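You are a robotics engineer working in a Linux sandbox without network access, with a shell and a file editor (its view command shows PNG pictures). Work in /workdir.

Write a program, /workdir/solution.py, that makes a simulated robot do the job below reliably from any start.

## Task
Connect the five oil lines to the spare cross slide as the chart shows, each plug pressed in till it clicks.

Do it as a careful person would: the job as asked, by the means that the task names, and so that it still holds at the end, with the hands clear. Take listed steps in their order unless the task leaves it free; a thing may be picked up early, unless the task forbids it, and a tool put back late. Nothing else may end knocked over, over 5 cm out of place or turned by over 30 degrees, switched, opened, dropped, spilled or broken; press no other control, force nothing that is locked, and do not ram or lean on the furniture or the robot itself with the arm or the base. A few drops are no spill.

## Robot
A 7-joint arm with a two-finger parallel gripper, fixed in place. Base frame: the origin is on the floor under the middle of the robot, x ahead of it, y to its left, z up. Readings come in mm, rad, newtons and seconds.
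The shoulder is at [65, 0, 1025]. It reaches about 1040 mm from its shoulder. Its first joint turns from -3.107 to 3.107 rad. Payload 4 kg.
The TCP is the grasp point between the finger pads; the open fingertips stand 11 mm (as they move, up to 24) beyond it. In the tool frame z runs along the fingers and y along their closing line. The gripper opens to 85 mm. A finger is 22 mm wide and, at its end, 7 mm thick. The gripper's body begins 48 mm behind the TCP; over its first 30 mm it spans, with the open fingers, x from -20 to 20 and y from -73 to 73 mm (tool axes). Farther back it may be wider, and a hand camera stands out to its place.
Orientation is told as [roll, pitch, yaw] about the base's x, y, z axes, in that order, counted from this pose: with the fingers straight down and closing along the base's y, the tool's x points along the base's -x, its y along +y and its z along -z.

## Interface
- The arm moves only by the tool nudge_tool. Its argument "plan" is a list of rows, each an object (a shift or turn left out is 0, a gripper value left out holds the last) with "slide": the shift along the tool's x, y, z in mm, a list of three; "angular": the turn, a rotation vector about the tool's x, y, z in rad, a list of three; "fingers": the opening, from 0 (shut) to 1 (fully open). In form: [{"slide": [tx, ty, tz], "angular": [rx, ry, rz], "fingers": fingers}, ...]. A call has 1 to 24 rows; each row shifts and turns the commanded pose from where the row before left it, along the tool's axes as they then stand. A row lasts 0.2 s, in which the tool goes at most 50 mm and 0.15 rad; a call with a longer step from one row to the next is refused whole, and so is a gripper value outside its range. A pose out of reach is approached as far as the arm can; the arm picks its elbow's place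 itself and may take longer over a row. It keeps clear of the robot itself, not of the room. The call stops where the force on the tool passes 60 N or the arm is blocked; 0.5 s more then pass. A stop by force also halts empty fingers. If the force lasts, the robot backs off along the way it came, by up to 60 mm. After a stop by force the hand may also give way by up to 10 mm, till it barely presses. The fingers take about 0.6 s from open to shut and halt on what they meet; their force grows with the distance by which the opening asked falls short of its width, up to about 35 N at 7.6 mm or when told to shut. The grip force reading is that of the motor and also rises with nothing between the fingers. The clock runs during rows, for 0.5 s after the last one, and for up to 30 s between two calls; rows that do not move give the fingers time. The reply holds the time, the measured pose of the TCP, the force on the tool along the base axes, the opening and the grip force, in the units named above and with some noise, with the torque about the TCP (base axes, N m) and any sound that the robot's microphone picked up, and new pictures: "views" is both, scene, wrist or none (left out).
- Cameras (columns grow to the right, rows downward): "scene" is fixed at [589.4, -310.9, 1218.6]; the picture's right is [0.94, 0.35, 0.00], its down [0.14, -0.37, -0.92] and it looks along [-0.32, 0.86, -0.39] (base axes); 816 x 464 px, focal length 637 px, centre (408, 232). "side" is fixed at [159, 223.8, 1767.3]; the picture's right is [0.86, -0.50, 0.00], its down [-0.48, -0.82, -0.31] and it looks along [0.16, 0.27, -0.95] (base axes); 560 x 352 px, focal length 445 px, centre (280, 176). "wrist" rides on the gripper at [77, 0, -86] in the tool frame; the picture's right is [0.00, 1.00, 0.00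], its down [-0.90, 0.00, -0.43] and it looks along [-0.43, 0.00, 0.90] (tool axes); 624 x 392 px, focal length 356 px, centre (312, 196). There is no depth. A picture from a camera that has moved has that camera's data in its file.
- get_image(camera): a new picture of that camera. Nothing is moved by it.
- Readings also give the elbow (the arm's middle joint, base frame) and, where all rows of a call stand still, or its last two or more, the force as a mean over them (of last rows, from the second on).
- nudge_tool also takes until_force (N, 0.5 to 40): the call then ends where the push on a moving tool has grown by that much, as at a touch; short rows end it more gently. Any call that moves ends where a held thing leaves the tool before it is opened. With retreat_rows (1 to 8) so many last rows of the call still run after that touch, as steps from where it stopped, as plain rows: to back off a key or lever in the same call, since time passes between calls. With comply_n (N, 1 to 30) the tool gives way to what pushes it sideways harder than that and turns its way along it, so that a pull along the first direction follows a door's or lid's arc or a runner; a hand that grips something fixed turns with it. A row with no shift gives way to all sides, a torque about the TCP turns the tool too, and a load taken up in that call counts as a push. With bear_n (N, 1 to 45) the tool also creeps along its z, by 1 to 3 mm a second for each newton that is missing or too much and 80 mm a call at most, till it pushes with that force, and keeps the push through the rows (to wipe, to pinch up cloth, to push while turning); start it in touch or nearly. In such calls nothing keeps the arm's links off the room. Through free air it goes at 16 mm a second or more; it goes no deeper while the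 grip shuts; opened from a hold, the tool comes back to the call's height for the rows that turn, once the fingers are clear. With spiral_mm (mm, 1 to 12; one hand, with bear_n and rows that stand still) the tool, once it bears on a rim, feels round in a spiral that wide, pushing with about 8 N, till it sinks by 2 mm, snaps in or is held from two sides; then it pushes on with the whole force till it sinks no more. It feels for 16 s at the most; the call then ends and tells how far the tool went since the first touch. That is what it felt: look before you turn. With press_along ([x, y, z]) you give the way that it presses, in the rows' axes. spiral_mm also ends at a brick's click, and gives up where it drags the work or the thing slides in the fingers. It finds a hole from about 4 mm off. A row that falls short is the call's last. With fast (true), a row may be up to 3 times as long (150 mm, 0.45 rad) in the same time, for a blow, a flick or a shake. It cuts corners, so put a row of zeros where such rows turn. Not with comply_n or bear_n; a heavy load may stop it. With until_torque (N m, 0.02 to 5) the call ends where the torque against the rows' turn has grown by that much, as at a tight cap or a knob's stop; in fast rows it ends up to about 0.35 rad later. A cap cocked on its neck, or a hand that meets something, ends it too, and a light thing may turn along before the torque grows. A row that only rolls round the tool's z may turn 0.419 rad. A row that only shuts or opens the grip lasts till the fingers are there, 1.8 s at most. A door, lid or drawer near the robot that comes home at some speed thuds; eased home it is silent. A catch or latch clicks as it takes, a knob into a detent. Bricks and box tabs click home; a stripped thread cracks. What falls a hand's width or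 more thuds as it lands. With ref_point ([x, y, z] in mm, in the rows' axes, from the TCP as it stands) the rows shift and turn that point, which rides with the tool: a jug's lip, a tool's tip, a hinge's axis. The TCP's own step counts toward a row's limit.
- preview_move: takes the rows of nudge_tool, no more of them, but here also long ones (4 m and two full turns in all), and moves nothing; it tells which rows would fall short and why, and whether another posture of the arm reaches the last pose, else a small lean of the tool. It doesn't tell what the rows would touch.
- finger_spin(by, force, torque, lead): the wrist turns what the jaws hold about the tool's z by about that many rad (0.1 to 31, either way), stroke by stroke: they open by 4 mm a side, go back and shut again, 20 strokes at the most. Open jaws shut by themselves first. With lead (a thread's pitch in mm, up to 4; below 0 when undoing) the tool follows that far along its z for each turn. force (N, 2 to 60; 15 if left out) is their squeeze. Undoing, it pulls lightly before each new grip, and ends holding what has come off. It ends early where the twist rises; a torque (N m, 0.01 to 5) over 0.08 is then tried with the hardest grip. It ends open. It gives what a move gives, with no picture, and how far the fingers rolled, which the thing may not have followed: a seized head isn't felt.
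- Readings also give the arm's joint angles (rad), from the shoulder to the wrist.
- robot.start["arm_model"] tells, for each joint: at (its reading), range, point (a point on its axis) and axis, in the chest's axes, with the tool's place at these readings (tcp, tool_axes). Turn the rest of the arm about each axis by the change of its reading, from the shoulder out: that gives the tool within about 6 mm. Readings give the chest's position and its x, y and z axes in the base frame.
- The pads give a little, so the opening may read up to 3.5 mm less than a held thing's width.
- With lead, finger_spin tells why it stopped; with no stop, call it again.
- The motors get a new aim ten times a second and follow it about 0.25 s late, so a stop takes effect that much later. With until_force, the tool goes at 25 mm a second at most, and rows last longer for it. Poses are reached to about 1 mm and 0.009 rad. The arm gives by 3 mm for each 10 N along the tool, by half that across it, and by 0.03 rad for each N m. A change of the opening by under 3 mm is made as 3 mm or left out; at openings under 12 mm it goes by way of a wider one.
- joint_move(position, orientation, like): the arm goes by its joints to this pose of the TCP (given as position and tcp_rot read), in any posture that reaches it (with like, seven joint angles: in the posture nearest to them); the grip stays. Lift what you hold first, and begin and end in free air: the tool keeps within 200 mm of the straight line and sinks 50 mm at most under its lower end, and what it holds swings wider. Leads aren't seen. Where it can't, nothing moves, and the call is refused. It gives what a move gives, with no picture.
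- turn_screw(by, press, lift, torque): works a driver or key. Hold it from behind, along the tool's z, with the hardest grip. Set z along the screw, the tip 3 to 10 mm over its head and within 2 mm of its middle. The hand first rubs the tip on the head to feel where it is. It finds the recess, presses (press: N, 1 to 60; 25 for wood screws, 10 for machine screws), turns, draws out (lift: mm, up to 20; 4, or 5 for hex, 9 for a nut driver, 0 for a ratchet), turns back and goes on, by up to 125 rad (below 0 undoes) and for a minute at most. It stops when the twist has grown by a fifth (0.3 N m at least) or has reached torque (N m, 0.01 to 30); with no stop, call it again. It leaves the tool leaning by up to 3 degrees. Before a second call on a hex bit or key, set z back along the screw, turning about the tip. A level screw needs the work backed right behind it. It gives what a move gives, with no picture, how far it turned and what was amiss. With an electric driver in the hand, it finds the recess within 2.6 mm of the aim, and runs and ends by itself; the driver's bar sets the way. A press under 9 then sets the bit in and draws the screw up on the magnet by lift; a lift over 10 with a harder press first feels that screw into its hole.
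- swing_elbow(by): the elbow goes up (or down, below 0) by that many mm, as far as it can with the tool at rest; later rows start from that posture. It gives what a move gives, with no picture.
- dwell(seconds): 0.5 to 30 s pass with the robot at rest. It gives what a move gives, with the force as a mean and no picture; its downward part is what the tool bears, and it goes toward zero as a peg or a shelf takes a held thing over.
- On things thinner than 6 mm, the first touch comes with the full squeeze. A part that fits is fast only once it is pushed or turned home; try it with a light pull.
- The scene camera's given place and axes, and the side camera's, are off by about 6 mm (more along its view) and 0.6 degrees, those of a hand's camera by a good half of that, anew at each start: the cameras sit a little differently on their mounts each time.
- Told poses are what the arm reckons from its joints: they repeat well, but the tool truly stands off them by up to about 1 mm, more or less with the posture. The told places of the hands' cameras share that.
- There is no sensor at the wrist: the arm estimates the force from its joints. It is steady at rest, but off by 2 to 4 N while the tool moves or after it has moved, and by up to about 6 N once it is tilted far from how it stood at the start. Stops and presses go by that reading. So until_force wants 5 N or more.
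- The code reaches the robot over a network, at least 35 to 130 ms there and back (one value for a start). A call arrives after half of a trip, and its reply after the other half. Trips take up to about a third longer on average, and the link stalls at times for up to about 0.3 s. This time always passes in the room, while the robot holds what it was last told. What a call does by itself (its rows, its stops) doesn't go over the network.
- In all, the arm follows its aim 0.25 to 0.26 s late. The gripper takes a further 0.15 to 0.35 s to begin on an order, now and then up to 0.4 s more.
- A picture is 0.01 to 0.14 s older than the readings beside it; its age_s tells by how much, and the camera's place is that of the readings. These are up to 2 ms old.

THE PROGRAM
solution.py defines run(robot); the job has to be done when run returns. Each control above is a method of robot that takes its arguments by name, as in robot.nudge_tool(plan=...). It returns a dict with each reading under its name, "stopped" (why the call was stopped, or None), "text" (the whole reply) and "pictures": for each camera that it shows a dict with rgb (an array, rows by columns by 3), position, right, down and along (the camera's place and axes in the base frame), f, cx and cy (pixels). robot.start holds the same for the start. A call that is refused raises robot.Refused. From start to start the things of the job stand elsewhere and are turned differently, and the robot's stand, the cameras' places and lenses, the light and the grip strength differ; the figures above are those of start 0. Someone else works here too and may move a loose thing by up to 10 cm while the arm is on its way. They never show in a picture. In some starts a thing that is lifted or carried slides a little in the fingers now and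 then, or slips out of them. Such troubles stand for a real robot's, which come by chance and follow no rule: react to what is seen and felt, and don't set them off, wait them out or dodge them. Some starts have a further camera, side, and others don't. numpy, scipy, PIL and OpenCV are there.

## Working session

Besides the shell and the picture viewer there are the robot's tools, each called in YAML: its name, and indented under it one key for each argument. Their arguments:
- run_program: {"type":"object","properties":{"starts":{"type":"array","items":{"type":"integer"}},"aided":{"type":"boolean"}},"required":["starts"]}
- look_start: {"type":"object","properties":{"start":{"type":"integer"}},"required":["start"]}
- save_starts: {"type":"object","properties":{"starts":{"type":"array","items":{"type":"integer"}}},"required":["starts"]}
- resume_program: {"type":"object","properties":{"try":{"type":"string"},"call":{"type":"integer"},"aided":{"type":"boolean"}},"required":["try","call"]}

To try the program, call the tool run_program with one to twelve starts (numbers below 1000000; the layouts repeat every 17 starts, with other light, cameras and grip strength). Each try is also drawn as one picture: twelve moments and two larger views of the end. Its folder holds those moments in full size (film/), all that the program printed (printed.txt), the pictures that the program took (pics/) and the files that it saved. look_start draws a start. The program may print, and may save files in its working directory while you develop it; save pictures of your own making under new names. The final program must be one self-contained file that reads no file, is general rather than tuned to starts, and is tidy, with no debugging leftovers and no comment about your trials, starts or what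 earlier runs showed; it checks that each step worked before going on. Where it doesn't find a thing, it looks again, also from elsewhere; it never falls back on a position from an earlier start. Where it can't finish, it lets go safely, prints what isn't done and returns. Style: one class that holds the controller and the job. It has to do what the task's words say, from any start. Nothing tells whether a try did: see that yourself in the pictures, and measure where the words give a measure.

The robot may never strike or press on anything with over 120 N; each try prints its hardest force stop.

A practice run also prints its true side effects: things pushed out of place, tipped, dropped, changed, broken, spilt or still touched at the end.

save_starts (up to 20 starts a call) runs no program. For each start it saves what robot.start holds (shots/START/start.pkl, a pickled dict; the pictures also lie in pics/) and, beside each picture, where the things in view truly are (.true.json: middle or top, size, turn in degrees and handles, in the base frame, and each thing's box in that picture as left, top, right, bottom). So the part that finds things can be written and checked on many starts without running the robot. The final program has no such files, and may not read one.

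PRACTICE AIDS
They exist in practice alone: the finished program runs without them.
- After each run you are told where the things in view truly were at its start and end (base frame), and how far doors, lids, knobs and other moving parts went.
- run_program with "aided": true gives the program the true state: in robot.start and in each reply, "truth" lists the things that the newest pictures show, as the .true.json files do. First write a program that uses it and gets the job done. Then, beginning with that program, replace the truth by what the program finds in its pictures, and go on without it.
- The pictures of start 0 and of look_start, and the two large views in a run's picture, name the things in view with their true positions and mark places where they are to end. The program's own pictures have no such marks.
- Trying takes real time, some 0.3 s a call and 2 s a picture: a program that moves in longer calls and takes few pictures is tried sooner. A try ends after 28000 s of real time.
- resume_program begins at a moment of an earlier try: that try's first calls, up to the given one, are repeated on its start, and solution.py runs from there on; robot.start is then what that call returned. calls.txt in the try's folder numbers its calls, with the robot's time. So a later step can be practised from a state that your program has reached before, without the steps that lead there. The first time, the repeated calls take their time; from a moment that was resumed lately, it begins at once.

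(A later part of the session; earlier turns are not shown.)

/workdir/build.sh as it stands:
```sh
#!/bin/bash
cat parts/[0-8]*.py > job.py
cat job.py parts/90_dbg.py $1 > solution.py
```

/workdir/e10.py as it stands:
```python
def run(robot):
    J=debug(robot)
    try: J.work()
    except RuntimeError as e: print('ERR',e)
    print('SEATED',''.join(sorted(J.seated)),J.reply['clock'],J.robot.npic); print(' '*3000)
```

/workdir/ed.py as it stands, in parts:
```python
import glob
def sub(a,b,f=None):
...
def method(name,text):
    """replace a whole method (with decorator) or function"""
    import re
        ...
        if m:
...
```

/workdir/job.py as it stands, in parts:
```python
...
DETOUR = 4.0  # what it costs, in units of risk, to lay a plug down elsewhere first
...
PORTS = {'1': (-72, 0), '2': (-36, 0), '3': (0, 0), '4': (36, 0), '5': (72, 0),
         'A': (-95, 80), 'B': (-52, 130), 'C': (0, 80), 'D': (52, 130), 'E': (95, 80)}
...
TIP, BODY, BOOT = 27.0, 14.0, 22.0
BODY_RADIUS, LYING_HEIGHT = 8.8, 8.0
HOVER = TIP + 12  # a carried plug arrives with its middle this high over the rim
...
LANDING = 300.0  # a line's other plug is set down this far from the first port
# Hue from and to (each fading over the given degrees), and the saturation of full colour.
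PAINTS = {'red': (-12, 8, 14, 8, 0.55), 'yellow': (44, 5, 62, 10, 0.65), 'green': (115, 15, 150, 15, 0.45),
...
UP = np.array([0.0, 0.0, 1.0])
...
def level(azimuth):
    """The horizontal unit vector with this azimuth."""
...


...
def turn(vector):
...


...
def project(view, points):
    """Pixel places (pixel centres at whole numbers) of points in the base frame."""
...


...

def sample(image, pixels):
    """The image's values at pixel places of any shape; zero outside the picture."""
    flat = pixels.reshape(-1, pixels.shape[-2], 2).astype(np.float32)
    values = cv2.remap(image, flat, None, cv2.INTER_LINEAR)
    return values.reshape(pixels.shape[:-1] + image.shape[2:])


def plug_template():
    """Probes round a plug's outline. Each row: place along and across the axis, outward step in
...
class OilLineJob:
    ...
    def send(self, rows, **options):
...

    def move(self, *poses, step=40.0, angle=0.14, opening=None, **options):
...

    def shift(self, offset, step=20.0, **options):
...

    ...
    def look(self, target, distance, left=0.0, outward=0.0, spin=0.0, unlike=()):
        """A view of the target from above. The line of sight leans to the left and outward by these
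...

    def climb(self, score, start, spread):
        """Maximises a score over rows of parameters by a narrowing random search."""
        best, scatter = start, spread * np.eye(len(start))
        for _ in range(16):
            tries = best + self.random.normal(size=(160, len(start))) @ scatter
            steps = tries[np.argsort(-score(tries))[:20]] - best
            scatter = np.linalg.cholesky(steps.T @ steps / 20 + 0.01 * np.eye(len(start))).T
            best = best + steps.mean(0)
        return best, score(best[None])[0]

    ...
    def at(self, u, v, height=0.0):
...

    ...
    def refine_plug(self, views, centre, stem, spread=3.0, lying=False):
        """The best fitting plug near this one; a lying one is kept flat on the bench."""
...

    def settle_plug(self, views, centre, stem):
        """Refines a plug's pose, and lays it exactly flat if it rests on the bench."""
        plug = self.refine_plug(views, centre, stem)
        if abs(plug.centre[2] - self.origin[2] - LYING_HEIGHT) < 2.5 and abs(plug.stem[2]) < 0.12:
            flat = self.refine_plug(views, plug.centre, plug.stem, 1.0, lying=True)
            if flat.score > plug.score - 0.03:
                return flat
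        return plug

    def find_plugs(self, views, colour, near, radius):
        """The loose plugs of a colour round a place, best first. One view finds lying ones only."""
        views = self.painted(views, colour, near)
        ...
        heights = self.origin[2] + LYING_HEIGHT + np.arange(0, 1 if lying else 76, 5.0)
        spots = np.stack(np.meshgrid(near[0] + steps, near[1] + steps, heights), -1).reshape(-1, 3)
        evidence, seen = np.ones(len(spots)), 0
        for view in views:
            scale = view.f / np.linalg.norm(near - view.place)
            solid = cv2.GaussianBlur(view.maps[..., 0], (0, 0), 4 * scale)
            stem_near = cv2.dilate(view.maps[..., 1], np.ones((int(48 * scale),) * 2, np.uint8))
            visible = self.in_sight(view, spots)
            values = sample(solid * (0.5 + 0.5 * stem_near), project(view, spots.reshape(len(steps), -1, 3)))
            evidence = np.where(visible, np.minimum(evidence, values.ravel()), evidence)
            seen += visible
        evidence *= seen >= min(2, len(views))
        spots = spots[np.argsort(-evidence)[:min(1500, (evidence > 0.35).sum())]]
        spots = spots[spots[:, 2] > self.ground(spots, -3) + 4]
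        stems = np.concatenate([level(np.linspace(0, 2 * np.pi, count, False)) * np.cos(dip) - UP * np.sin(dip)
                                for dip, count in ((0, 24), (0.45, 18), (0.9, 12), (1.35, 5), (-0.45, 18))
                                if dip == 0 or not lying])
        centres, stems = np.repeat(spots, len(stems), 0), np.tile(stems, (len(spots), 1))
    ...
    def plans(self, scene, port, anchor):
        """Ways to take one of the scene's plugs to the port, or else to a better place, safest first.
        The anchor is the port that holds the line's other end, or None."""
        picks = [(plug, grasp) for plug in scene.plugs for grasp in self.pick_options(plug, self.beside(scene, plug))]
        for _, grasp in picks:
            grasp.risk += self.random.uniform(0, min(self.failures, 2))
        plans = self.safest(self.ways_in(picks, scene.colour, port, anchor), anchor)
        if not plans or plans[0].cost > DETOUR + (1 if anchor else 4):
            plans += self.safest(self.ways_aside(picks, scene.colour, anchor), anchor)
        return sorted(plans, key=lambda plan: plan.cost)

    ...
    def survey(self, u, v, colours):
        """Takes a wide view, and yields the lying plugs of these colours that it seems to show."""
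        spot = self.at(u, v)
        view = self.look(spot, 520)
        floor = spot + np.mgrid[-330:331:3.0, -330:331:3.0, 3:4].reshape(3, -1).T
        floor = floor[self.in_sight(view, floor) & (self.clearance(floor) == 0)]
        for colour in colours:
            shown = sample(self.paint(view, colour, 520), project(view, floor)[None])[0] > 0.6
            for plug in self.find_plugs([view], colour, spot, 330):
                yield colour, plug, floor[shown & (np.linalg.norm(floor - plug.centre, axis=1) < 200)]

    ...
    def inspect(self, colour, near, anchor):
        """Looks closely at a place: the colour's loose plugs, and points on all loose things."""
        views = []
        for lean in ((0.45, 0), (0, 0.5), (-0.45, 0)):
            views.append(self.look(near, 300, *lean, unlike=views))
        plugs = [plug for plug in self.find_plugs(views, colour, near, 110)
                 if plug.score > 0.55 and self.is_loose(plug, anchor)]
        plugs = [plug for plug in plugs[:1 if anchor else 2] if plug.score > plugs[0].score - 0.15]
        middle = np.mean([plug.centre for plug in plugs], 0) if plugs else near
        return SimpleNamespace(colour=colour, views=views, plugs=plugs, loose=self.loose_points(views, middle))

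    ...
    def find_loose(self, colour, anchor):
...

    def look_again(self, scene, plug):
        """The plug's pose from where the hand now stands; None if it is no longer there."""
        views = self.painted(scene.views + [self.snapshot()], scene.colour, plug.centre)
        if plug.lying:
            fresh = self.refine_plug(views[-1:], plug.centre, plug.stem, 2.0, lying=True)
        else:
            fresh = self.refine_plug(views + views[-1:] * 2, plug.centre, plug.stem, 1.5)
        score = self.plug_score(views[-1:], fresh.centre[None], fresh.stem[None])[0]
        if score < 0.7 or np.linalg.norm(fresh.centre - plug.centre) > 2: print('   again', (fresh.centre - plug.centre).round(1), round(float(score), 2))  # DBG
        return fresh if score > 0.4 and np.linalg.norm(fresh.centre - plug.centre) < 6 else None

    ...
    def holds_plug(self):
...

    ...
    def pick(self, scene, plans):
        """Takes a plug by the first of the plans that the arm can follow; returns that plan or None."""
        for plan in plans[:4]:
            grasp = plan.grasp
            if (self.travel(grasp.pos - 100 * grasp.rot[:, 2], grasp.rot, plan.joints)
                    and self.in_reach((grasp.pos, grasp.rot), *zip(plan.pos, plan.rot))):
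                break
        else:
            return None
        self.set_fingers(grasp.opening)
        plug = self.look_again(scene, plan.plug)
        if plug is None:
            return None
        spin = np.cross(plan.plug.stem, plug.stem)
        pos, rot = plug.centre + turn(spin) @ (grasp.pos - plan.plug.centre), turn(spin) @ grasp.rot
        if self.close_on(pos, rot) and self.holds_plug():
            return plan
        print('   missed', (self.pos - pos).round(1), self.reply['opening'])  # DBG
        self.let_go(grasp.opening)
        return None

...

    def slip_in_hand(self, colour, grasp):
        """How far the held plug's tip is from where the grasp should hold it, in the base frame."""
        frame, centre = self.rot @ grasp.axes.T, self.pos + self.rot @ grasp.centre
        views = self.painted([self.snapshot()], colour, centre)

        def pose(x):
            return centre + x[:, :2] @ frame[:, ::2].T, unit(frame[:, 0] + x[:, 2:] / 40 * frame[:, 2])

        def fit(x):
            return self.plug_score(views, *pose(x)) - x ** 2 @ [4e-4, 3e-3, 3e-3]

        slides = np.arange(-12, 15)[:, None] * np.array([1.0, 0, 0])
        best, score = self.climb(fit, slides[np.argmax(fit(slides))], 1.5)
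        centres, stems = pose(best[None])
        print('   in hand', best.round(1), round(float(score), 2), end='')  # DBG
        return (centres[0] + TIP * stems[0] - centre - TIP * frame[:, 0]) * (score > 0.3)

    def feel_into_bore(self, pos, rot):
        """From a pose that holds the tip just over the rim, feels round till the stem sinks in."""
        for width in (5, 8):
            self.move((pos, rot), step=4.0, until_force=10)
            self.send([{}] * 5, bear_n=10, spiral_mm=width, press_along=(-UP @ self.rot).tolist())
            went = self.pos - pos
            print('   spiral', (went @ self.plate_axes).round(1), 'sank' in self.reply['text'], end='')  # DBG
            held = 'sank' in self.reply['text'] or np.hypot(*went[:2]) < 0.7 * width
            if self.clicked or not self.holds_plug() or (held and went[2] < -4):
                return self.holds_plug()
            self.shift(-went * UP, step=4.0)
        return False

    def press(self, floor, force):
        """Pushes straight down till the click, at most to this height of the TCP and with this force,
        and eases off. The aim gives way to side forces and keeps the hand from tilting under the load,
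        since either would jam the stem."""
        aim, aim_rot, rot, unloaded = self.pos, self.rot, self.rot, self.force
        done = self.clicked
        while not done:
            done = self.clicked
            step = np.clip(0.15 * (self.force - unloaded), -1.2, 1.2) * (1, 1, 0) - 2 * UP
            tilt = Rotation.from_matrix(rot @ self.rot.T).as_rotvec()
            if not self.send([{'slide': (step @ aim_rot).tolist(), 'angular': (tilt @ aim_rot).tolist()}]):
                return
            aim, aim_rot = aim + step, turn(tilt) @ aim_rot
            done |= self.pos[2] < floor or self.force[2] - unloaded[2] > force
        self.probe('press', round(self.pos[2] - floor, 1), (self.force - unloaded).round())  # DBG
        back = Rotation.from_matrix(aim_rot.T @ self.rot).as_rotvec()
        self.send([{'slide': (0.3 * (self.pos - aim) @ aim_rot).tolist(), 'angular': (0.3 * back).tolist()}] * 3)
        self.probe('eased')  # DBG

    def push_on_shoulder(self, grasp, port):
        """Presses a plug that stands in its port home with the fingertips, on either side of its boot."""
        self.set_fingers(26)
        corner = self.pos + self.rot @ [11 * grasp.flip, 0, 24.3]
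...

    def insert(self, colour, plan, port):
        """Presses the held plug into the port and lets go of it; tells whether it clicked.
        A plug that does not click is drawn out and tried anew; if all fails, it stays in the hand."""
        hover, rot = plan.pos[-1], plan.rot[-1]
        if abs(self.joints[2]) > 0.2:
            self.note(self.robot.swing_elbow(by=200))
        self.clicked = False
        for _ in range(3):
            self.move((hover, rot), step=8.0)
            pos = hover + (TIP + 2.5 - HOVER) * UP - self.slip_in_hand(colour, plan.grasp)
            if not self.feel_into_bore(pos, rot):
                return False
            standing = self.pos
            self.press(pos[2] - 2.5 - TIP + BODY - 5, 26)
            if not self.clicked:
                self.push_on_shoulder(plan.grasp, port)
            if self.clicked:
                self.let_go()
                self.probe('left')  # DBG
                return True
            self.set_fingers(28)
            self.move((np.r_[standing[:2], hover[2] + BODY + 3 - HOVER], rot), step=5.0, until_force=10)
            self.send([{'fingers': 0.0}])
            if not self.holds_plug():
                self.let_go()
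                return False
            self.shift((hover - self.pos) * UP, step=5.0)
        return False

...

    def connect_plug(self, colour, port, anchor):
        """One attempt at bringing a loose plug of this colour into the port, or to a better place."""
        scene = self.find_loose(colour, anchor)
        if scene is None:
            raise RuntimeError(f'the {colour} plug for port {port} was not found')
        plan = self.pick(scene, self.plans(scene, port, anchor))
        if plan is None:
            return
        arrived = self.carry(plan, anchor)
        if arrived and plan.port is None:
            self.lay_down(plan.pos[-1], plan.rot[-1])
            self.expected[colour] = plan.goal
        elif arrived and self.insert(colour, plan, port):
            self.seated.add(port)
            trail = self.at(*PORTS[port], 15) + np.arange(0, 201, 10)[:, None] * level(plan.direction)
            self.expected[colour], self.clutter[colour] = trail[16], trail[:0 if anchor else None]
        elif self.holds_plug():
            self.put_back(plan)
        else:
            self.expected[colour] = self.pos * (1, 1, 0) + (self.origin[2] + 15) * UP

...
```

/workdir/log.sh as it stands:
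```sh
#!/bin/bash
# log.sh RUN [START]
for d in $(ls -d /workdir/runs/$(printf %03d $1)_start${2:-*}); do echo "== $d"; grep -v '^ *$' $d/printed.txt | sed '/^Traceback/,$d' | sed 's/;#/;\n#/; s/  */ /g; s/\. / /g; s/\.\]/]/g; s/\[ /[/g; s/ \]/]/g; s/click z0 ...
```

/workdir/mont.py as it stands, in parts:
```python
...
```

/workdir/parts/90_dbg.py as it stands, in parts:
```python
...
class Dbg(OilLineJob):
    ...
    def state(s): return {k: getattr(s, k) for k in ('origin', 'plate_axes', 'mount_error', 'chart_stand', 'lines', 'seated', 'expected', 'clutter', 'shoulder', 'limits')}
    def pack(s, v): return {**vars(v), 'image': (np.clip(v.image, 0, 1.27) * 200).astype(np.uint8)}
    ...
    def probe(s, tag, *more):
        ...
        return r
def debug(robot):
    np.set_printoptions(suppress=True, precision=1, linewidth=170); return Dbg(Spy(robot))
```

```bash
cd /workdir && cat parts/35_chart.py; cat dv.py; ls runs | tail -20; nproc; free -g
```

```text
    # ---------------------------------------------------------------- chart

    def on_sheet(self, stands, places):
        """Base-frame points of places on the sheet, for rows of stands (u, v, 200 * heading)."""
        heading = azimuth_of(self.plate_axes[:, 0]) + stands[:, 2:] / 200
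        rise = np.cos(SHEET_LEAN) * UP + np.sin(SHEET_LEAN) * level(heading + np.pi / 2)
        foot = self.origin + stands[:, None, :2] @ self.plate_axes[:, :2].T
        return foot + places[:, :1] * level(heading) + places[:, 1:] * rise

    def find_sheet(self, view):
        """The stand at which the sheet's outline best fits a bright area, and how well."""
        pale = view.image.min(2)
        pale = cv2.GaussianBlur(cv2.morphologyEx(pale, cv2.MORPH_CLOSE, np.ones((9, 9), np.uint8)), (0, 0), 1)
        across, up = np.linspace(-0.45, 0.45, 8) * SHEET_WIDTH, np.linspace(0.05, 0.95, 6) * SHEET_HEIGHT
        outline = np.array([(x, y, 0, n) for x in across for y, n in ((0, 1), (SHEET_HEIGHT, -1))]
                           + [(-n * SHEET_WIDTH / 2, y, n, 0) for y in up for n in (-1, 1)])

        def contrast(stands, gap):
            inside, outside = (
                sample(pale, project(view, self.on_sheet(stands, outline[:, :2] + step * outline[:, 2:])))
                for step in (gap, -gap))
            return ((outside > 0) * np.clip((inside - outside) / (inside + 0.05), -0.2, 0.5)).mean(1) * 2

        stands = np.mgrid[-300:300:14.0, 130:480:14.0, -130:131:13.0].reshape(3, -1).T
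        stand = stands[np.argmax(contrast(stands, 14))]
        return self.climb(lambda x: contrast(x, 2) + contrast(x, 5), stand, 6.0)

    def read_diagram(self, view, stand):
        """Each colour's two ports, as the diagram's strokes join them; None if they are unclear."""
        pairs = [a + b for a in '12345' for b in 'ABCDE']
        strokes = np.array([np.linspace(DIAGRAM[a], DIAGRAM[b], 20)[3:-3] for a, b in pairs])
        pixels = project(view, self.on_sheet(stand[None], strokes.reshape(-1, 2))).reshape(25, -1, 2)
        lines = {}
        for colour in ('red', 'blue', 'yellow', 'green'):
            paint = cv2.dilate(self.paint(view, colour, 500), np.ones((3, 3), np.uint8))
            cover = sample(paint, pixels).mean(1)
            if cover.max() < 0.45 or np.sort(cover)[-2] > 0.8 * cover.max():
                return None
            lines[colour] = pairs[np.argmax(cover)]
        lines['white'] = ''.join(port for port in PORTS if port not in ''.join(lines.values()))
        return lines if len(lines['white']) == 2 else None

    def read_chart(self):
        """Finds the chart behind the slide and reads which line joins which ports."""
        for u, v, outward in ((0, 240, 0.3), (0, 280, 0.5), (-150, 260, 0.4), (150, 260, 0.4)):
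            view = self.look(self.at(u, v, 60), 580, outward=outward)
            stand, contrast = self.find_sheet(view)
            self.lines = self.read_diagram(view, stand) if contrast > 0.7 else None
            if self.lines:
                self.chart_stand = stand
                return
        raise RuntimeError('the chart could not be read')

import pickle,glob,os,sys,json,time
from PIL import Image
from mont import mont
exec(open('job.py').read())
np.set_printoptions(suppress=True,linewidth=170,precision=2)
START=pickle.load(open('shots/0/start.pkl','rb'))
def job(d=None):
    J=OilLineJob(SimpleNamespace(start=START))
    if d: J.origin=d['origin']; J.plate_axes=d['axes']; J.mount_error=d['mount']
    return J
def surveys():
    for f in sorted(glob.glob('runs/01[34]_*/survey.pkl')):
        d=pickle.load(open(f,'rb')); J=job(d)
        for v in d['views']: v['view']=J.remounted(J.view_of(v['pic']),J.mount_error)
        d['name']=f.split('/')[1]; yield J,d
def true_plugs(truth,colour):
    return [(np.array(t['centre'],float),level(np.radians(t['yaw']+90.))) for t in truth if t['name']==colour+' plug']
def u8(im): return (np.clip(im,0,1)*255).astype(np.uint8)
def zoom(view,P,r=40,k=3):
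    c=project(view,P).round().astype(int); im=Image.fromarray(u8(view.image)).crop((c[0]-r,c[1]-r,c[0]+r,c[1]+r)); return im.resize((2*r*k,2*r*k),Image.BICUBIC)
def overlay(view,plugs,P,r=60,k=3,maps=None,pts=None):
    c=project(view,P).round().astype(int)
    img=view.image if maps is None else np.dstack([maps[...,0],maps[...,1],view.image.mean(2)*.6])
    im=np.array(Image.fromarray(u8(img)).crop((c[0]-r,c[1]-r,c[0]+r,c[1]+r)).resize((int(2*r*k),int(2*r*k)),Image.BICUBIC))
    f=lambda X:tuple((((project(view,X)-c+r+.5)*k-.5)).round().astype(int).tolist())
    for X in (pts if pts is not None else []): cv2.circle(im,f(X),0,(0,255,255),-1)
    for p in plugs:
        n=unit(np.cross(p.stem,p.centre-view.place)); Q=[p.centre+a*p.stem+b*n for a,b in((-22,0),(-14,0),(-14,8.8),(14,8.8),(14,3),(27,3),(27,-3),(14,-3),(14,-8.8),(-14,-8.8),(-14,0))]
        cv2.polylines(im,[np.array([f(q) for q in Q])],False,(255,0,255),1); cv2.putText(im,f'{100*p.score:.0f}',f(p.centre),0,.4,(0,255,255))
    return Image.fromarray(im)
if os.path.exists('tmp/m1.png'): os.remove('tmp/m1.png')
CHART={'red': '1B', 'blue': '2A', 'yellow': '3E', 'green': '4D', 'white': '5C'}
dd=lambda a: round(np.degrees(wrap(a+np.pi/4)))
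def rundir(n,start=None): return sorted(glob.glob(f'runs/{n:03d}_start{"*" if start is None else start}'))[0]
def scene(n,call,start=None):
    d=pickle.load(open(f'{rundir(n,start)}/scene_{call}.pkl','rb')); J=job(); vars(J).update(d['state'])
    views=[SimpleNamespace(**{**v,'image':v['image'].astype(np.float32)/200}) for v in d['views']]; it=iter(views)
    J.look=lambda *a,**k: next(it)
    return J,J.inspect(d['colour'],d['near'],d['anchor']),d
def pics(run,start):
    """wrist views of a run as (name, view)"""
    J=job(); st=sorted(glob.glob(f'{rundir(run,start)}/state_*.pkl'),key=lambda f:int(f.split('_')[-1][:-4])); vars(J).update(pickle.load(open(st[-1],'rb'))); out=[]
    for f in sorted(glob.glob(f'{rundir(run,start)}/pics/*_wrist.png')):
        m=json.load(open(f[:-3]+'json')); m=m.get('camera',m) if isinstance(m.get('camera'),dict) else m
        out.append((f.split('/')[-1][:3],f,m))
    return J,out
def load_view(J,f,m): return J.remounted(J.view_of({**m,'rgb':np.array(Image.open(f).convert('RGB'))}),J.mount_error)
def grid(ims,cols,path='tmp/m1.png'):
    w=max(i.width for i in ims); h=max(i.height for i in ims); im=Image.new('RGB',(w*cols,h*((len(ims)+cols-1)//cols)))
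    for n,i in enumerate(ims): im.paste(i,(n%cols*w,n//cols*h))
    im.save(path)
015_start30
016_start30
017_start0
018_start0
019_start0
020_start0
021_start0
022_start0
023_start0
024_start0
025_start0
025_start19
026_start19
026_start22
027_start34
027_start37
027_start38
027_start40
027_start42
027_start44
2
               total        used        free      shared  buff/cache   available
Mem:               3           0           3           0           0           3
Swap:              0           0           0
```

View /workdir/start0/pics/000_scene.png

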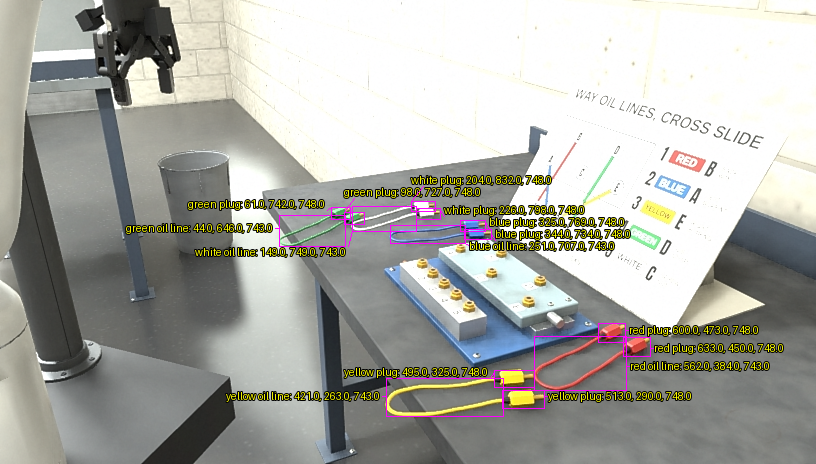

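```bash
cd /workdir && W=170 ./log.sh 27 38; W=170 ./log.sh 27 37 | tail -32; ls runs/027_start38 | head -50; ls runs/027_start38/film
```

```text
== /workdir/runs/027_start38
# 18 t=27 yellow->E
 24 saw [235 63 6] h84 d3 s0.85 [195 65 6] h84 d2 s0.83 true [196 67 7] [237 64 7]
 32 pick ok #0 cost 3.3 risk 1.4 tilt 45/1 head 165 trail 30 spin 81 top 335 open 18.8
 swing [1 1.1 0.3 1.1 0.5 1.3 1.1]
 in hand [0.1 0.3 0.2] 0.91 true [-1.4 0.4 1.2] spiral [1.9 -1.4 -12.7] True press 1.2 [-2 -0 18] OK
# 55 t=92 yellow->3
 64 saw [198 91 8] h47 d9 s0.81 true [201 91 8] [95 79 60]
 72 pick ok #0 cost 2.0 risk 0.7 tilt 65/1 head -45 trail 40 spin -92 top 140 open 18.5
 swing [-0.2 1 -0.2 2 -1.4 1 -0.3]
 in hand [0 -0 -0.7] 0.89 true [1 -0.1 1.2] spiral [1.1 -0.6 -10.4] True press 3.5 [1 0 23] OK
# 95 t=172 green->D
 104 saw [-300 186 8] h124 d0 s0.83 [-268 207 8] h122 d-0 s0.82 true [-301 187 7] [-268 209 7]
 112 pick ok #0 cost 2.8 risk 0.4 tilt 45/1 head 180 trail 30 spin 58 top 390 open 18.5
 swing [1.1 1.1 0.3 1.1 0.5 1.2 1.2]
 in hand [0.9 0.1 0] 0.92 true [-1.6 0 -1.2] spiral [-0.3 -0.1 -13] True press 0.8 [-2 -0 21] OK
# 137 t=250 green->4
 146 saw [219 171 5] h51 d-3 s0.85 true [220 172 7] [52 129 60]
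 154 pick ok #0 cost 2.8 risk 1.8 tilt 65/1 head -15 trail 83 spin -66 top 142 open 18.5
 in hand [0.2 -0.6 -0.8] 0.72 true [0.3 -0.1 1.5] spiral [-1.1 -0.3 -11.5] True press 2.8 [-1 0 22] OK
# 176 t=326 white->5
 185 saw [-316 52 8] h83 d0 s0.91 [-276 47 8] h83 d-0 s0.90 true [-315 54 7] [-275 49 7]
 again [0.8 0.5 0] 0.64
 193 pick ok #0 cost 3.8 risk 0.5 tilt 45/-1 head -75 trail 15 spin -158 top 348 open 18.5
 swing [-0.5 0.9 -0.9 2.2 3 0.2 -2]
 in hand [6.2 0.8 0.1] 0.35 true [-0.1 -0.5 1.9] spiral [0 1.1 -17.2] True press 0.7 [-3 -1 27] z4; eased z4; press 4.7 [-2 -3 28] OK
# 236 t=426 white->C
 242 saw [274 108 11] h13 d21 s0.86 true [275 108 10] [73 -0 60]
 250 pick ok #0 cost 1.4 risk 0.0 tilt 55/1 head 165 trail -48 spin 152 top 245 open 18.5
 in hand [2.2 -0.5 -1.7] 0.48 true [-0.3 0.3 -1] spiral [2.1 -2.5 -13.2] True press 0.7 [-1 0 17] OK
# 272 t=492 red->B
 281 saw [323 63 8] h120 d0 s0.81 [357 84 8] h121 d0 s0.81 true [322 65 7] [356 86 7]
 289 pick ok #0 cost 4.2 risk 0.4 tilt 55/1 head -120 trail 180 spin 120 top 347 open 18.5
 swing [0.9 0.8 -0.2 2 2.1 0.9 0.4]
 in hand [-0.4 0.6 -0.1] 0.93 true [-0.6 -0.3 -0.5] spiral [0.9 -1.5 -11.9] True press 3.3 [-1 -1 14] OK
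# 311 t=572 blue->A
 317 saw [-221 -16 6] h107 d-2 s0.82 [-182 -4 5] h108 d-4 s0.81 true [-220 -14 7] [-182 -3 7]
 again [-0.1 0.1 2.8] 0.79
 325 pick ok #0 cost 7.8 risk 1.9 tilt 65/-1 head -60 trail 180 spin -168 top 344 open 18.5
 in hand [0.4 0.7 1] 0.3 true [-0.6 -0 -3.8] spiral [2.1 -4.7 -8.6] True press 1.7 [-2 -3 25] OK
# 351 t=644 blue->2
 360 saw [-328 94 8] h164 d-0 s0.82 true [-330 94 7] [-94 79 60]
 368 pick ok #0 cost 1.7 risk 0.8 tilt 35/1 head -135 trail 126 spin 61 top 139 open 18.5
 swing [1.2 0.6 0.3 2.1 1.3 0.4 0.9]
 in hand [0.2 0 0.2] 0.69 true [-0.8 -0.1 0.1] spiral [0.4 -0.8 -12.3] True press 2.6 [-2 -3 13] OK
# 387 t=722 red->1
 396 saw [-137 204 8] h179 d-0 s0.84 true [-51 129 60] [-139 204 7]
 404 pick ok #0 cost 3.8 risk 1.0 tilt 65/1 head 180 trail 81 spin 1 top 139 open 18.5
 swing [1.4 1.1 0.2 1.4 0.7 1.4 0.7]
 in hand [-0.4 -1.2 -0.8] 0.82 true [-0.1 -0.4 0.8] spiral [4.3 -2 -7.5] True press 3.7 [0 0 19] OK
SEATED 12345ABCDE 804.0 91
 swing [1.2 1.1 -0.1 1 0.8 1.5 0.8]
 in hand [4.2 -1 -0.2] 0.42 true [2.2 -0.1 1.5] spiral [5.2 -1.5 -8.5] True press 10.5 [-2 -2 28] z8; eased z8; press 3.4 [-2 -0 24] click z0; eased z-1; left z0
# 327 t=625 red->B
 336 saw [230 207 8] h96 d-0 s0.81 [268 212 8] h91 d0 s0.81 true [229 209 8] [268 213 8]
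 again [0.1 1.9 0] 0.57
 350 pick ok #2 cost 6.7 risk 0.5 tilt 45/-1 head -105 trail -165 spin 159 top 352 open 18.4
 swing [1.4 0.8 0.4 1.9 -1.1 -0.3 0.5]
 in hand [-2.1 1.5 -2] 0.58 true [-1.2 0.6 1.2] spiral [0.5 -1.4 -10.3] False press 5.3 [-0 -3 6] OK
# 370 t=738 blue->A
 376 saw [-181 39 8] h98 d0 s0.82 [-220 33 8] h99 d-0 s0.81 true [-220 35 8] [-181 40 8]
 again [0.8 2.9 0] 0.59
 384 pick ok #0 cost 5.0 risk 0.4 tilt 45/-1 head -90 trail -180 spin -188 top 302 open 18.4
 in hand [-2.6 0.7 -1.3] 0.56 true [-2.9 0.6 1] spiral [-0.5 -0.3 -10.4] True press 3.3 [-1 -2 19] OK
# 409 t=806 blue->2
 415 saw [-305 159 8] h161 d-0 s0.78 true [-307 158 8] [-95 79 61]
 423 pick ok #0 cost 5.5 risk 1.0 tilt 75/-1 head -150 trail 126 spin 49 top 136 open 18.4
 swing [1.7 1.1 0.1 1.6 1.1 1.4 -2.7]
 in hand [4.1 0.8 0.6] 0.22 true [0.5 0.8 0.5] spiral [-0.6 -1.1 -9.5] True press 5.2 [-1 -1 18] OK
# 444 t=871 red->1
 453 saw [-236 168 11] h174 d12 s0.85 true [-53 129 61] [-237 168 10]
 NO PLAN
# 453 t=892 red->1
 459 saw [-236 169 10] h175 d13 s0.82 true [-53 129 61] [-237 168 10]
 NO PLAN
# 459 t=902 red->1
 465 saw [-236 169 10] h176 d14 s0.81 true [-53 129 61] [-237 168 10]
 NO PLAN
# 465 t=913 red->1
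 471 saw [-236 169 9] h174 d13 s0.82 true [-53 129 61] [-237 168 10]
 NO PLAN
ERR the red plug would not go into port 1
SEATED 2345ABCDE 925.3 101
calls.txt
film
film.png
pics
printed.txt
scene_104.pkl
scene_146.pkl
scene_185.pkl
scene_24.pkl
scene_242.pkl
scene_281.pkl
scene_317.pkl
scene_360.pkl
scene_396.pkl
scene_64.pkl
solution.py
state_137.pkl
state_176.pkl
state_18.pkl
state_236.pkl
state_272.pkl
state_311.pkl
state_351.pkl
state_387.pkl
state_55.pkl
state_95.pkl
00_0s.png
01_73s.png
02_122s.png
03_230s.png
04_344s.png
05_421s.png
06_490s.png
07_568s.png
08_641s.png
09_722s.png
10_794s.png
11_804s.png
```

View /workdir/runs/027_start38/film.png

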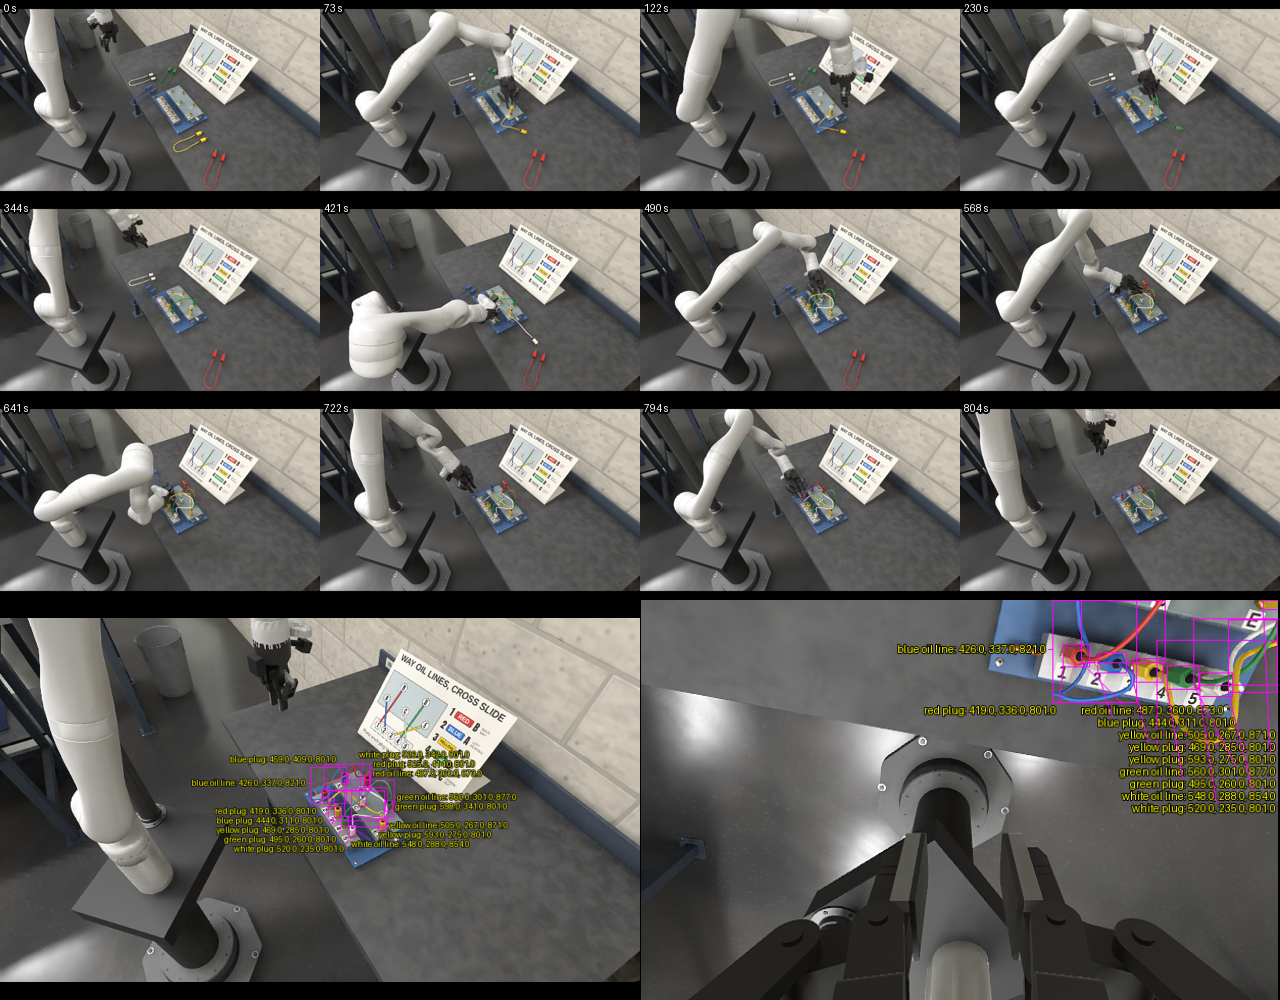

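```bash
cd /workdir && cat t22.py; cat t26.py; cat t24.py
```

```text
from dv import *
def show(J,pl,n=3):
    for q in pl[:n]: print(f'   cost {q.cost:.1f} risk {q.grasp.risk:.1f} {q.port} tilt {np.degrees(q.grasp.tilt):.0f}/{q.grasp.flip} head {dd(q.heading)} trail {dd(q.direction)} spin {np.degrees(q.spin):.0f} top {q.pos[:, 2].max() - J.origin[2]:.0f}',J.local(q.goal).round())
if __name__=='__main__':
  for run,st,call,port in ((25,19,56,'3'),(25,19,270,'B'),(25,19,300,'A'),(25,19,329,'2'),(25,0,24,'E'),(25,0,188,'5')):
    J,sc,d=scene(run,call,st); t=time.time(); pl=J.plans(sc,port,d['anchor']); print(run,st,call,port,round(time.time()-t,1)); show(J,pl)
from dv import *
ims=[]
for st in map(int,sys.argv[2:]):
    run=int(sys.argv[1]); J,P=pics(run,st); fs=sorted(glob.glob(f'{rundir(run,st)}/pics/*_scene.png')); f=fs[-1]; m=json.load(open(f[:-3]+'json'))
    v=J.view_of({**m,'rgb':np.array(Image.open(f).convert('RGB'))}); T=J.at(0,60,70); r=int(150*v.f/np.linalg.norm(v.place-T)); ims.append(zoom(v,T,r,1).resize((420,420),Image.BICUBIC))
grid(ims,3)
from dv import *
run,start,port=int(sys.argv[1]),int(sys.argv[2]),sys.argv[3]
J,P=pics(run,start); T=J.rim(port)+10*UP; ims=[]
lo,hi=int(sys.argv[4]),int(sys.argv[5])
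for n,f,m in P:
    v=load_view(J,f,m); dist=np.linalg.norm(v.place-T)
    if lo<=int(n)<=hi and J.in_sight(v,T[None])[0] and dist<450:
        r=int(55*v.f/dist); im=zoom(v,T,r,1).resize((310,310),Image.BICUBIC); a=np.array(im); cv2.putText(a,n,(3,14),0,.5,(255,255,0)); ims.append(Image.fromarray(a))
print(len(ims)); grid(ims[:12],4)
```

```bash
cd /workdir && cp -r parts parts_027 && cat > p1.py <<'EOF'
from ed import *
method('sample','''
def sample(image, pixels):
    """The image's values at pixel places of any shape; zero outside the picture."""
    count = pixels.size // 2
    flat = np.resize(pixels.astype(np.float32), (count // 1024 + 1, 1024, 2))
    values = cv2.remap(image, flat, None, cv2.INTER_LINEAR).reshape(-1, *image.shape[2:])
    return values[:count].reshape(pixels.shape[:-1] + image.shape[2:])
''')
sub("project(view, floor)[None])[0] > 0.6","project(view, floor)) > 0.6")
sub('''            values = sample(solid * (0.5 + 0.5 * stem_near), project(view, spots.reshape(len(steps), -1, 3)))
            evidence = np.where(visible, np.minimum(evidence, values.ravel()), evidence)''','''            values = sample(solid * (0.5 + 0.5 * stem_near), project(view, spots))
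            evidence = np.where(visible, np.minimum(evidence, values), evidence)''')
method('settle_plug','''
    def settle_plug(self, views, centre, stem):
        """Refines a plug's pose, and lays it exactly flat if it rests on the bench."""
        plug = self.refine_plug(views, centre, stem)
        height = plug.centre[2] - self.origin[2] - LYING_HEIGHT
        if -5 < height < 2.5 and abs(plug.stem[2]) < 0.12:
            flat = self.refine_plug(views, plug.centre, plug.stem, 1.0, lying=True)
            if flat.score > plug.score - (0.15 if height < 0 else 0.04):
                return flat
        return plug
''')
sub('''        if plug.lying:
            fresh = self.refine_plug(views[-1:], plug.centre, plug.stem, 2.0, lying=True)
        else:
            fresh = self.refine_plug(views + views[-1:] * 2, plug.centre, plug.stem, 1.5)
''','''        fresh = self.refine_plug(views + views[-1:], plug.centre, plug.stem, 1.5, plug.lying)
''')
sub('''        views = []
        for lean in ((0.45, 0), (0, 0.5), (-0.45, 0)):
            views.append(self.look(near, 300, *lean, unlike=views))
        plugs =''','''        views = self.look_round(near)
        plugs =''')
sub('''    def climb(self''','''    def look_round(self, target):
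        """Three close views of the target from different sides."""
        views = []
        for lean in ((0.45, 0), (0, 0.5), (-0.45, 0)):
            views.append(self.look(target, 300, *lean, unlike=views))
        return views

    def climb(self''')
method('slip_in_hand','')
method('feel_into_bore','''
    def feel_into_bore(self, hover, rot):
        """Taps the stem on the rim to learn its height, then round the bore till the stem sinks in.
        Returns the TCP's height for the tip at the rim, or None."""
        axes = np.array([np.cross(rot[:, 1], UP), rot[:, 1]])
        self.move((hover + 4.5 * rot[:, 1], rot), step=8.0)
        rim = self.press(hover[2] - 2 * (HOVER - TIP), 8)
        print(f'   rim {rim - hover[2] + HOVER - TIP:.1f} taps', end='')  # DBG
        for offset in TAPS @ axes:
            if self.clicked or not self.holds_plug():
                break
            self.shift((rim + 2.5 - self.pos[2]) * UP, step=4.0)
            self.move((np.r_[hover[:2] + offset[:2], rim + 2.5], rot), step=4.0)
            depth = rim - self.press(rim - 5, 11)
            print(f' {depth:.1f}', end='')  # DBG
            if depth > 3:
                print(' at', (axes @ (self.pos - hover)).round(1), end='')  # DBG
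                return rim
        self.shift((hover - self.pos) * UP, step=4.0)
        return None
''')
method('press','''
    def press(self, floor, force):
        """Pushes straight down till a click, at most to this height of the TCP and with this force,
        eases off and returns the height reached. The aim gives way to side forces and keeps the hand
        from tilting under the load, since either would jam the stem."""
        aim, aim_rot, rot, unloaded = self.pos, self.rot, self.rot, self.force
        done = self.clicked
        while not done:
            done = self.clicked
            step = np.clip(0.15 * (self.force - unloaded), -1.2, 1.2) * (1, 1, 0) - 2 * UP
            tilt = Rotation.from_matrix(rot @ self.rot.T).as_rotvec()
            if not self.send([{'slide': (step @ aim_rot).tolist(), 'angular': (tilt @ aim_rot).tolist()}]):
                return self.pos[2]
            aim, aim_rot = aim + step, turn(tilt) @ aim_rot
            done |= self.pos[2] < floor or self.force[2] - unloaded[2] > force
        reached = self.pos[2]
        if force > 15: self.probe('press', round(reached - floor, 1), (self.force - unloaded).round())  # DBG
        back = Rotation.from_matrix(aim_rot.T @ self.rot).as_rotvec()
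        self.send([{'slide': (0.3 * (self.pos - aim) @ aim_rot).tolist(), 'angular': (0.3 * back).tolist()}] * 3)
        if force > 15: self.probe('eased', round(self.pos[2] - reached, 1))  # DBG
        return reached
''')
sub('''            self.move((hover, rot), step=8.0)
            pos = hover + (TIP + 2.5 - HOVER) * UP - self.slip_in_hand(colour, plan.grasp)
            if not self.feel_into_bore(pos, rot):
                return False
            standing = self.pos
            self.press(pos[2] - 2.5 - TIP + BODY - 5, 26)
''','''            rim = self.feel_into_bore(hover, rot)
            if rim is None:
                return False
            standing = self.pos
            self.press(rim - TIP + BODY - 5, 26)
''')
sub("hover, rot = plan.pos[-1], plan.rot[-1]","hover, rot = plan.pos[-1] + plan.rot[-1] @ plan.miss, plan.rot[-1]")
sub('''self.holds_plug():
            return plan
''','''self.holds_plug():
            plan.miss = (self.pos - pos) @ rot * (1, 0, 1)
            return plan
''')
sub("def insert(self, colour, plan, port)","def insert(self, plan, port)")
sub("self.insert(colour, plan, port)","self.insert(plan, port)")
sub('''# Hue from and to''','''# Places at which to tap for a bore, along the hand's plane and across it, likeliest first.
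TAPS = np.array(sorted(((2 * i + j % 2, 1.7 * j) for i in range(-3, 4) for j in range(-2, 3)),
                       key=lambda tap: tap[0] ** 2 + 2 * tap[1] ** 2)[:19])
# Hue from and to''')
sub('''        if not plans or plans[0].cost > DETOUR + (1 if anchor else 4):''','''        if not plans or (anchor and plans[0].cost > DETOUR + 1):''')
sub('''        scene = self.find_loose(colour, anchor)
''','''        self.clear_socket(colour, port)
        scene = self.find_loose(colour, anchor)
''')
sub('''    def connect_plug(self''','''    def clear_socket(self, colour, port):
        pass

    def connect_plug(self''','/workdir/parts/50_act.py')
s=open('parts/90_dbg.py').read()
i=s.index('    def slip_in_hand'); j=s.index('def debug')
s=s[:i]+'''    def clear_socket(s, colour, port):
        if len(s.seated) < 2: return
        views = s.look_round(s.rim(port))
        pickle.dump(dict(state=s.state(), views=[s.pack(v) for v in views], colour=colour, port=port, truth=s.robot.pic.get('truth')), open(f'sock_{s.robot.n}.pkl', 'wb'))
    def carry(s, plan, leashed):
        if leashed or not plan.port or not TRACE: return super().carry(plan, leashed)
        poses = list(zip(plan.pos, plan.rot)); cen = plan.pos + plan.rot @ plan.grasp.centre; last = max(i for i in range(len(cen)) if cen[i, 2] - s.origin[2] > 270); lo = 0; ax = np.array([level(plan.direction), level(plan.direction + np.pi / 2), UP]); o = s.at(*PORTS[plan.port])
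        for hi in [last + 1, last + 3, last + 5, len(poses)]:
            if hi <= lo or hi > len(poses): continue
            if not (s.move(*poses[lo:hi], step=22.0, angle=0.1) and s.holds_plug()): return False
            lo = hi; T = [np.array(t['centre']) for t in s.robot.get_image(camera='scene').get('truth') or [] if t['name'] == s.now[0] + ' plug']
            print('    T', (ax @ (cen[hi - 1] - o)).round(), (ax @ s.rot @ plan.grasp.stem).round(1), *[(ax @ (t - o)).round() for t in T if np.linalg.norm(t - cen[hi - 1]) > 20])
        return True
TRACE = True
'''+s[j:]
s=s.replace("""    def feel_dummy""","")
open('parts/90_dbg.py','w').write(s)
EOF
python3 p1.py && ./build.sh e10.py && python3 -c "
exec(open('job.py').read()); print(TAPS.T)
im=np.random.rand(10,10,2).astype(np.float32); print(sample(im,np.zeros((0,2))).shape, sample(im,np.ones((40000,2))).shape, sample(im[...,0],np.ones((3,4,2))).shape)"; sed -i 's/except RuntimeError as e: print(.ERR.,e)/except Exception as e:\n        import traceback; print("ERR",e,traceback.format_exc()[-500:] if not isinstance(e,RuntimeError) else "")/' e10.py; ./build.sh e10.py; cat e10.py; python3 -m pyflakes solution.py 2>/dev/null | head
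```

```text
[[ 0.  -2.   2.  -1.  -1.   1.   1.  -3.  -3.   3.   3.  -4.   4.   0.
   0.  -2.  -2.   2.   2. ]
 [ 0.   0.   0.  -1.7  1.7 -1.7  1.7 -1.7  1.7 -1.7  1.7  0.   0.  -3.4
   3.4 -3.4  3.4 -3.4  3.4]]
(0, 2) (40000, 2) (3, 4)
def run(robot):
    J=debug(robot)
    try: J.work()
    except Exception as e:
        import traceback; print("ERR",e,traceback.format_exc()[-500:] if not isinstance(e,RuntimeError) else "")
    print('SEATED',''.join(sorted(J.seated)),J.reply['clock'],J.robot.npic); print(' '*3000)
```

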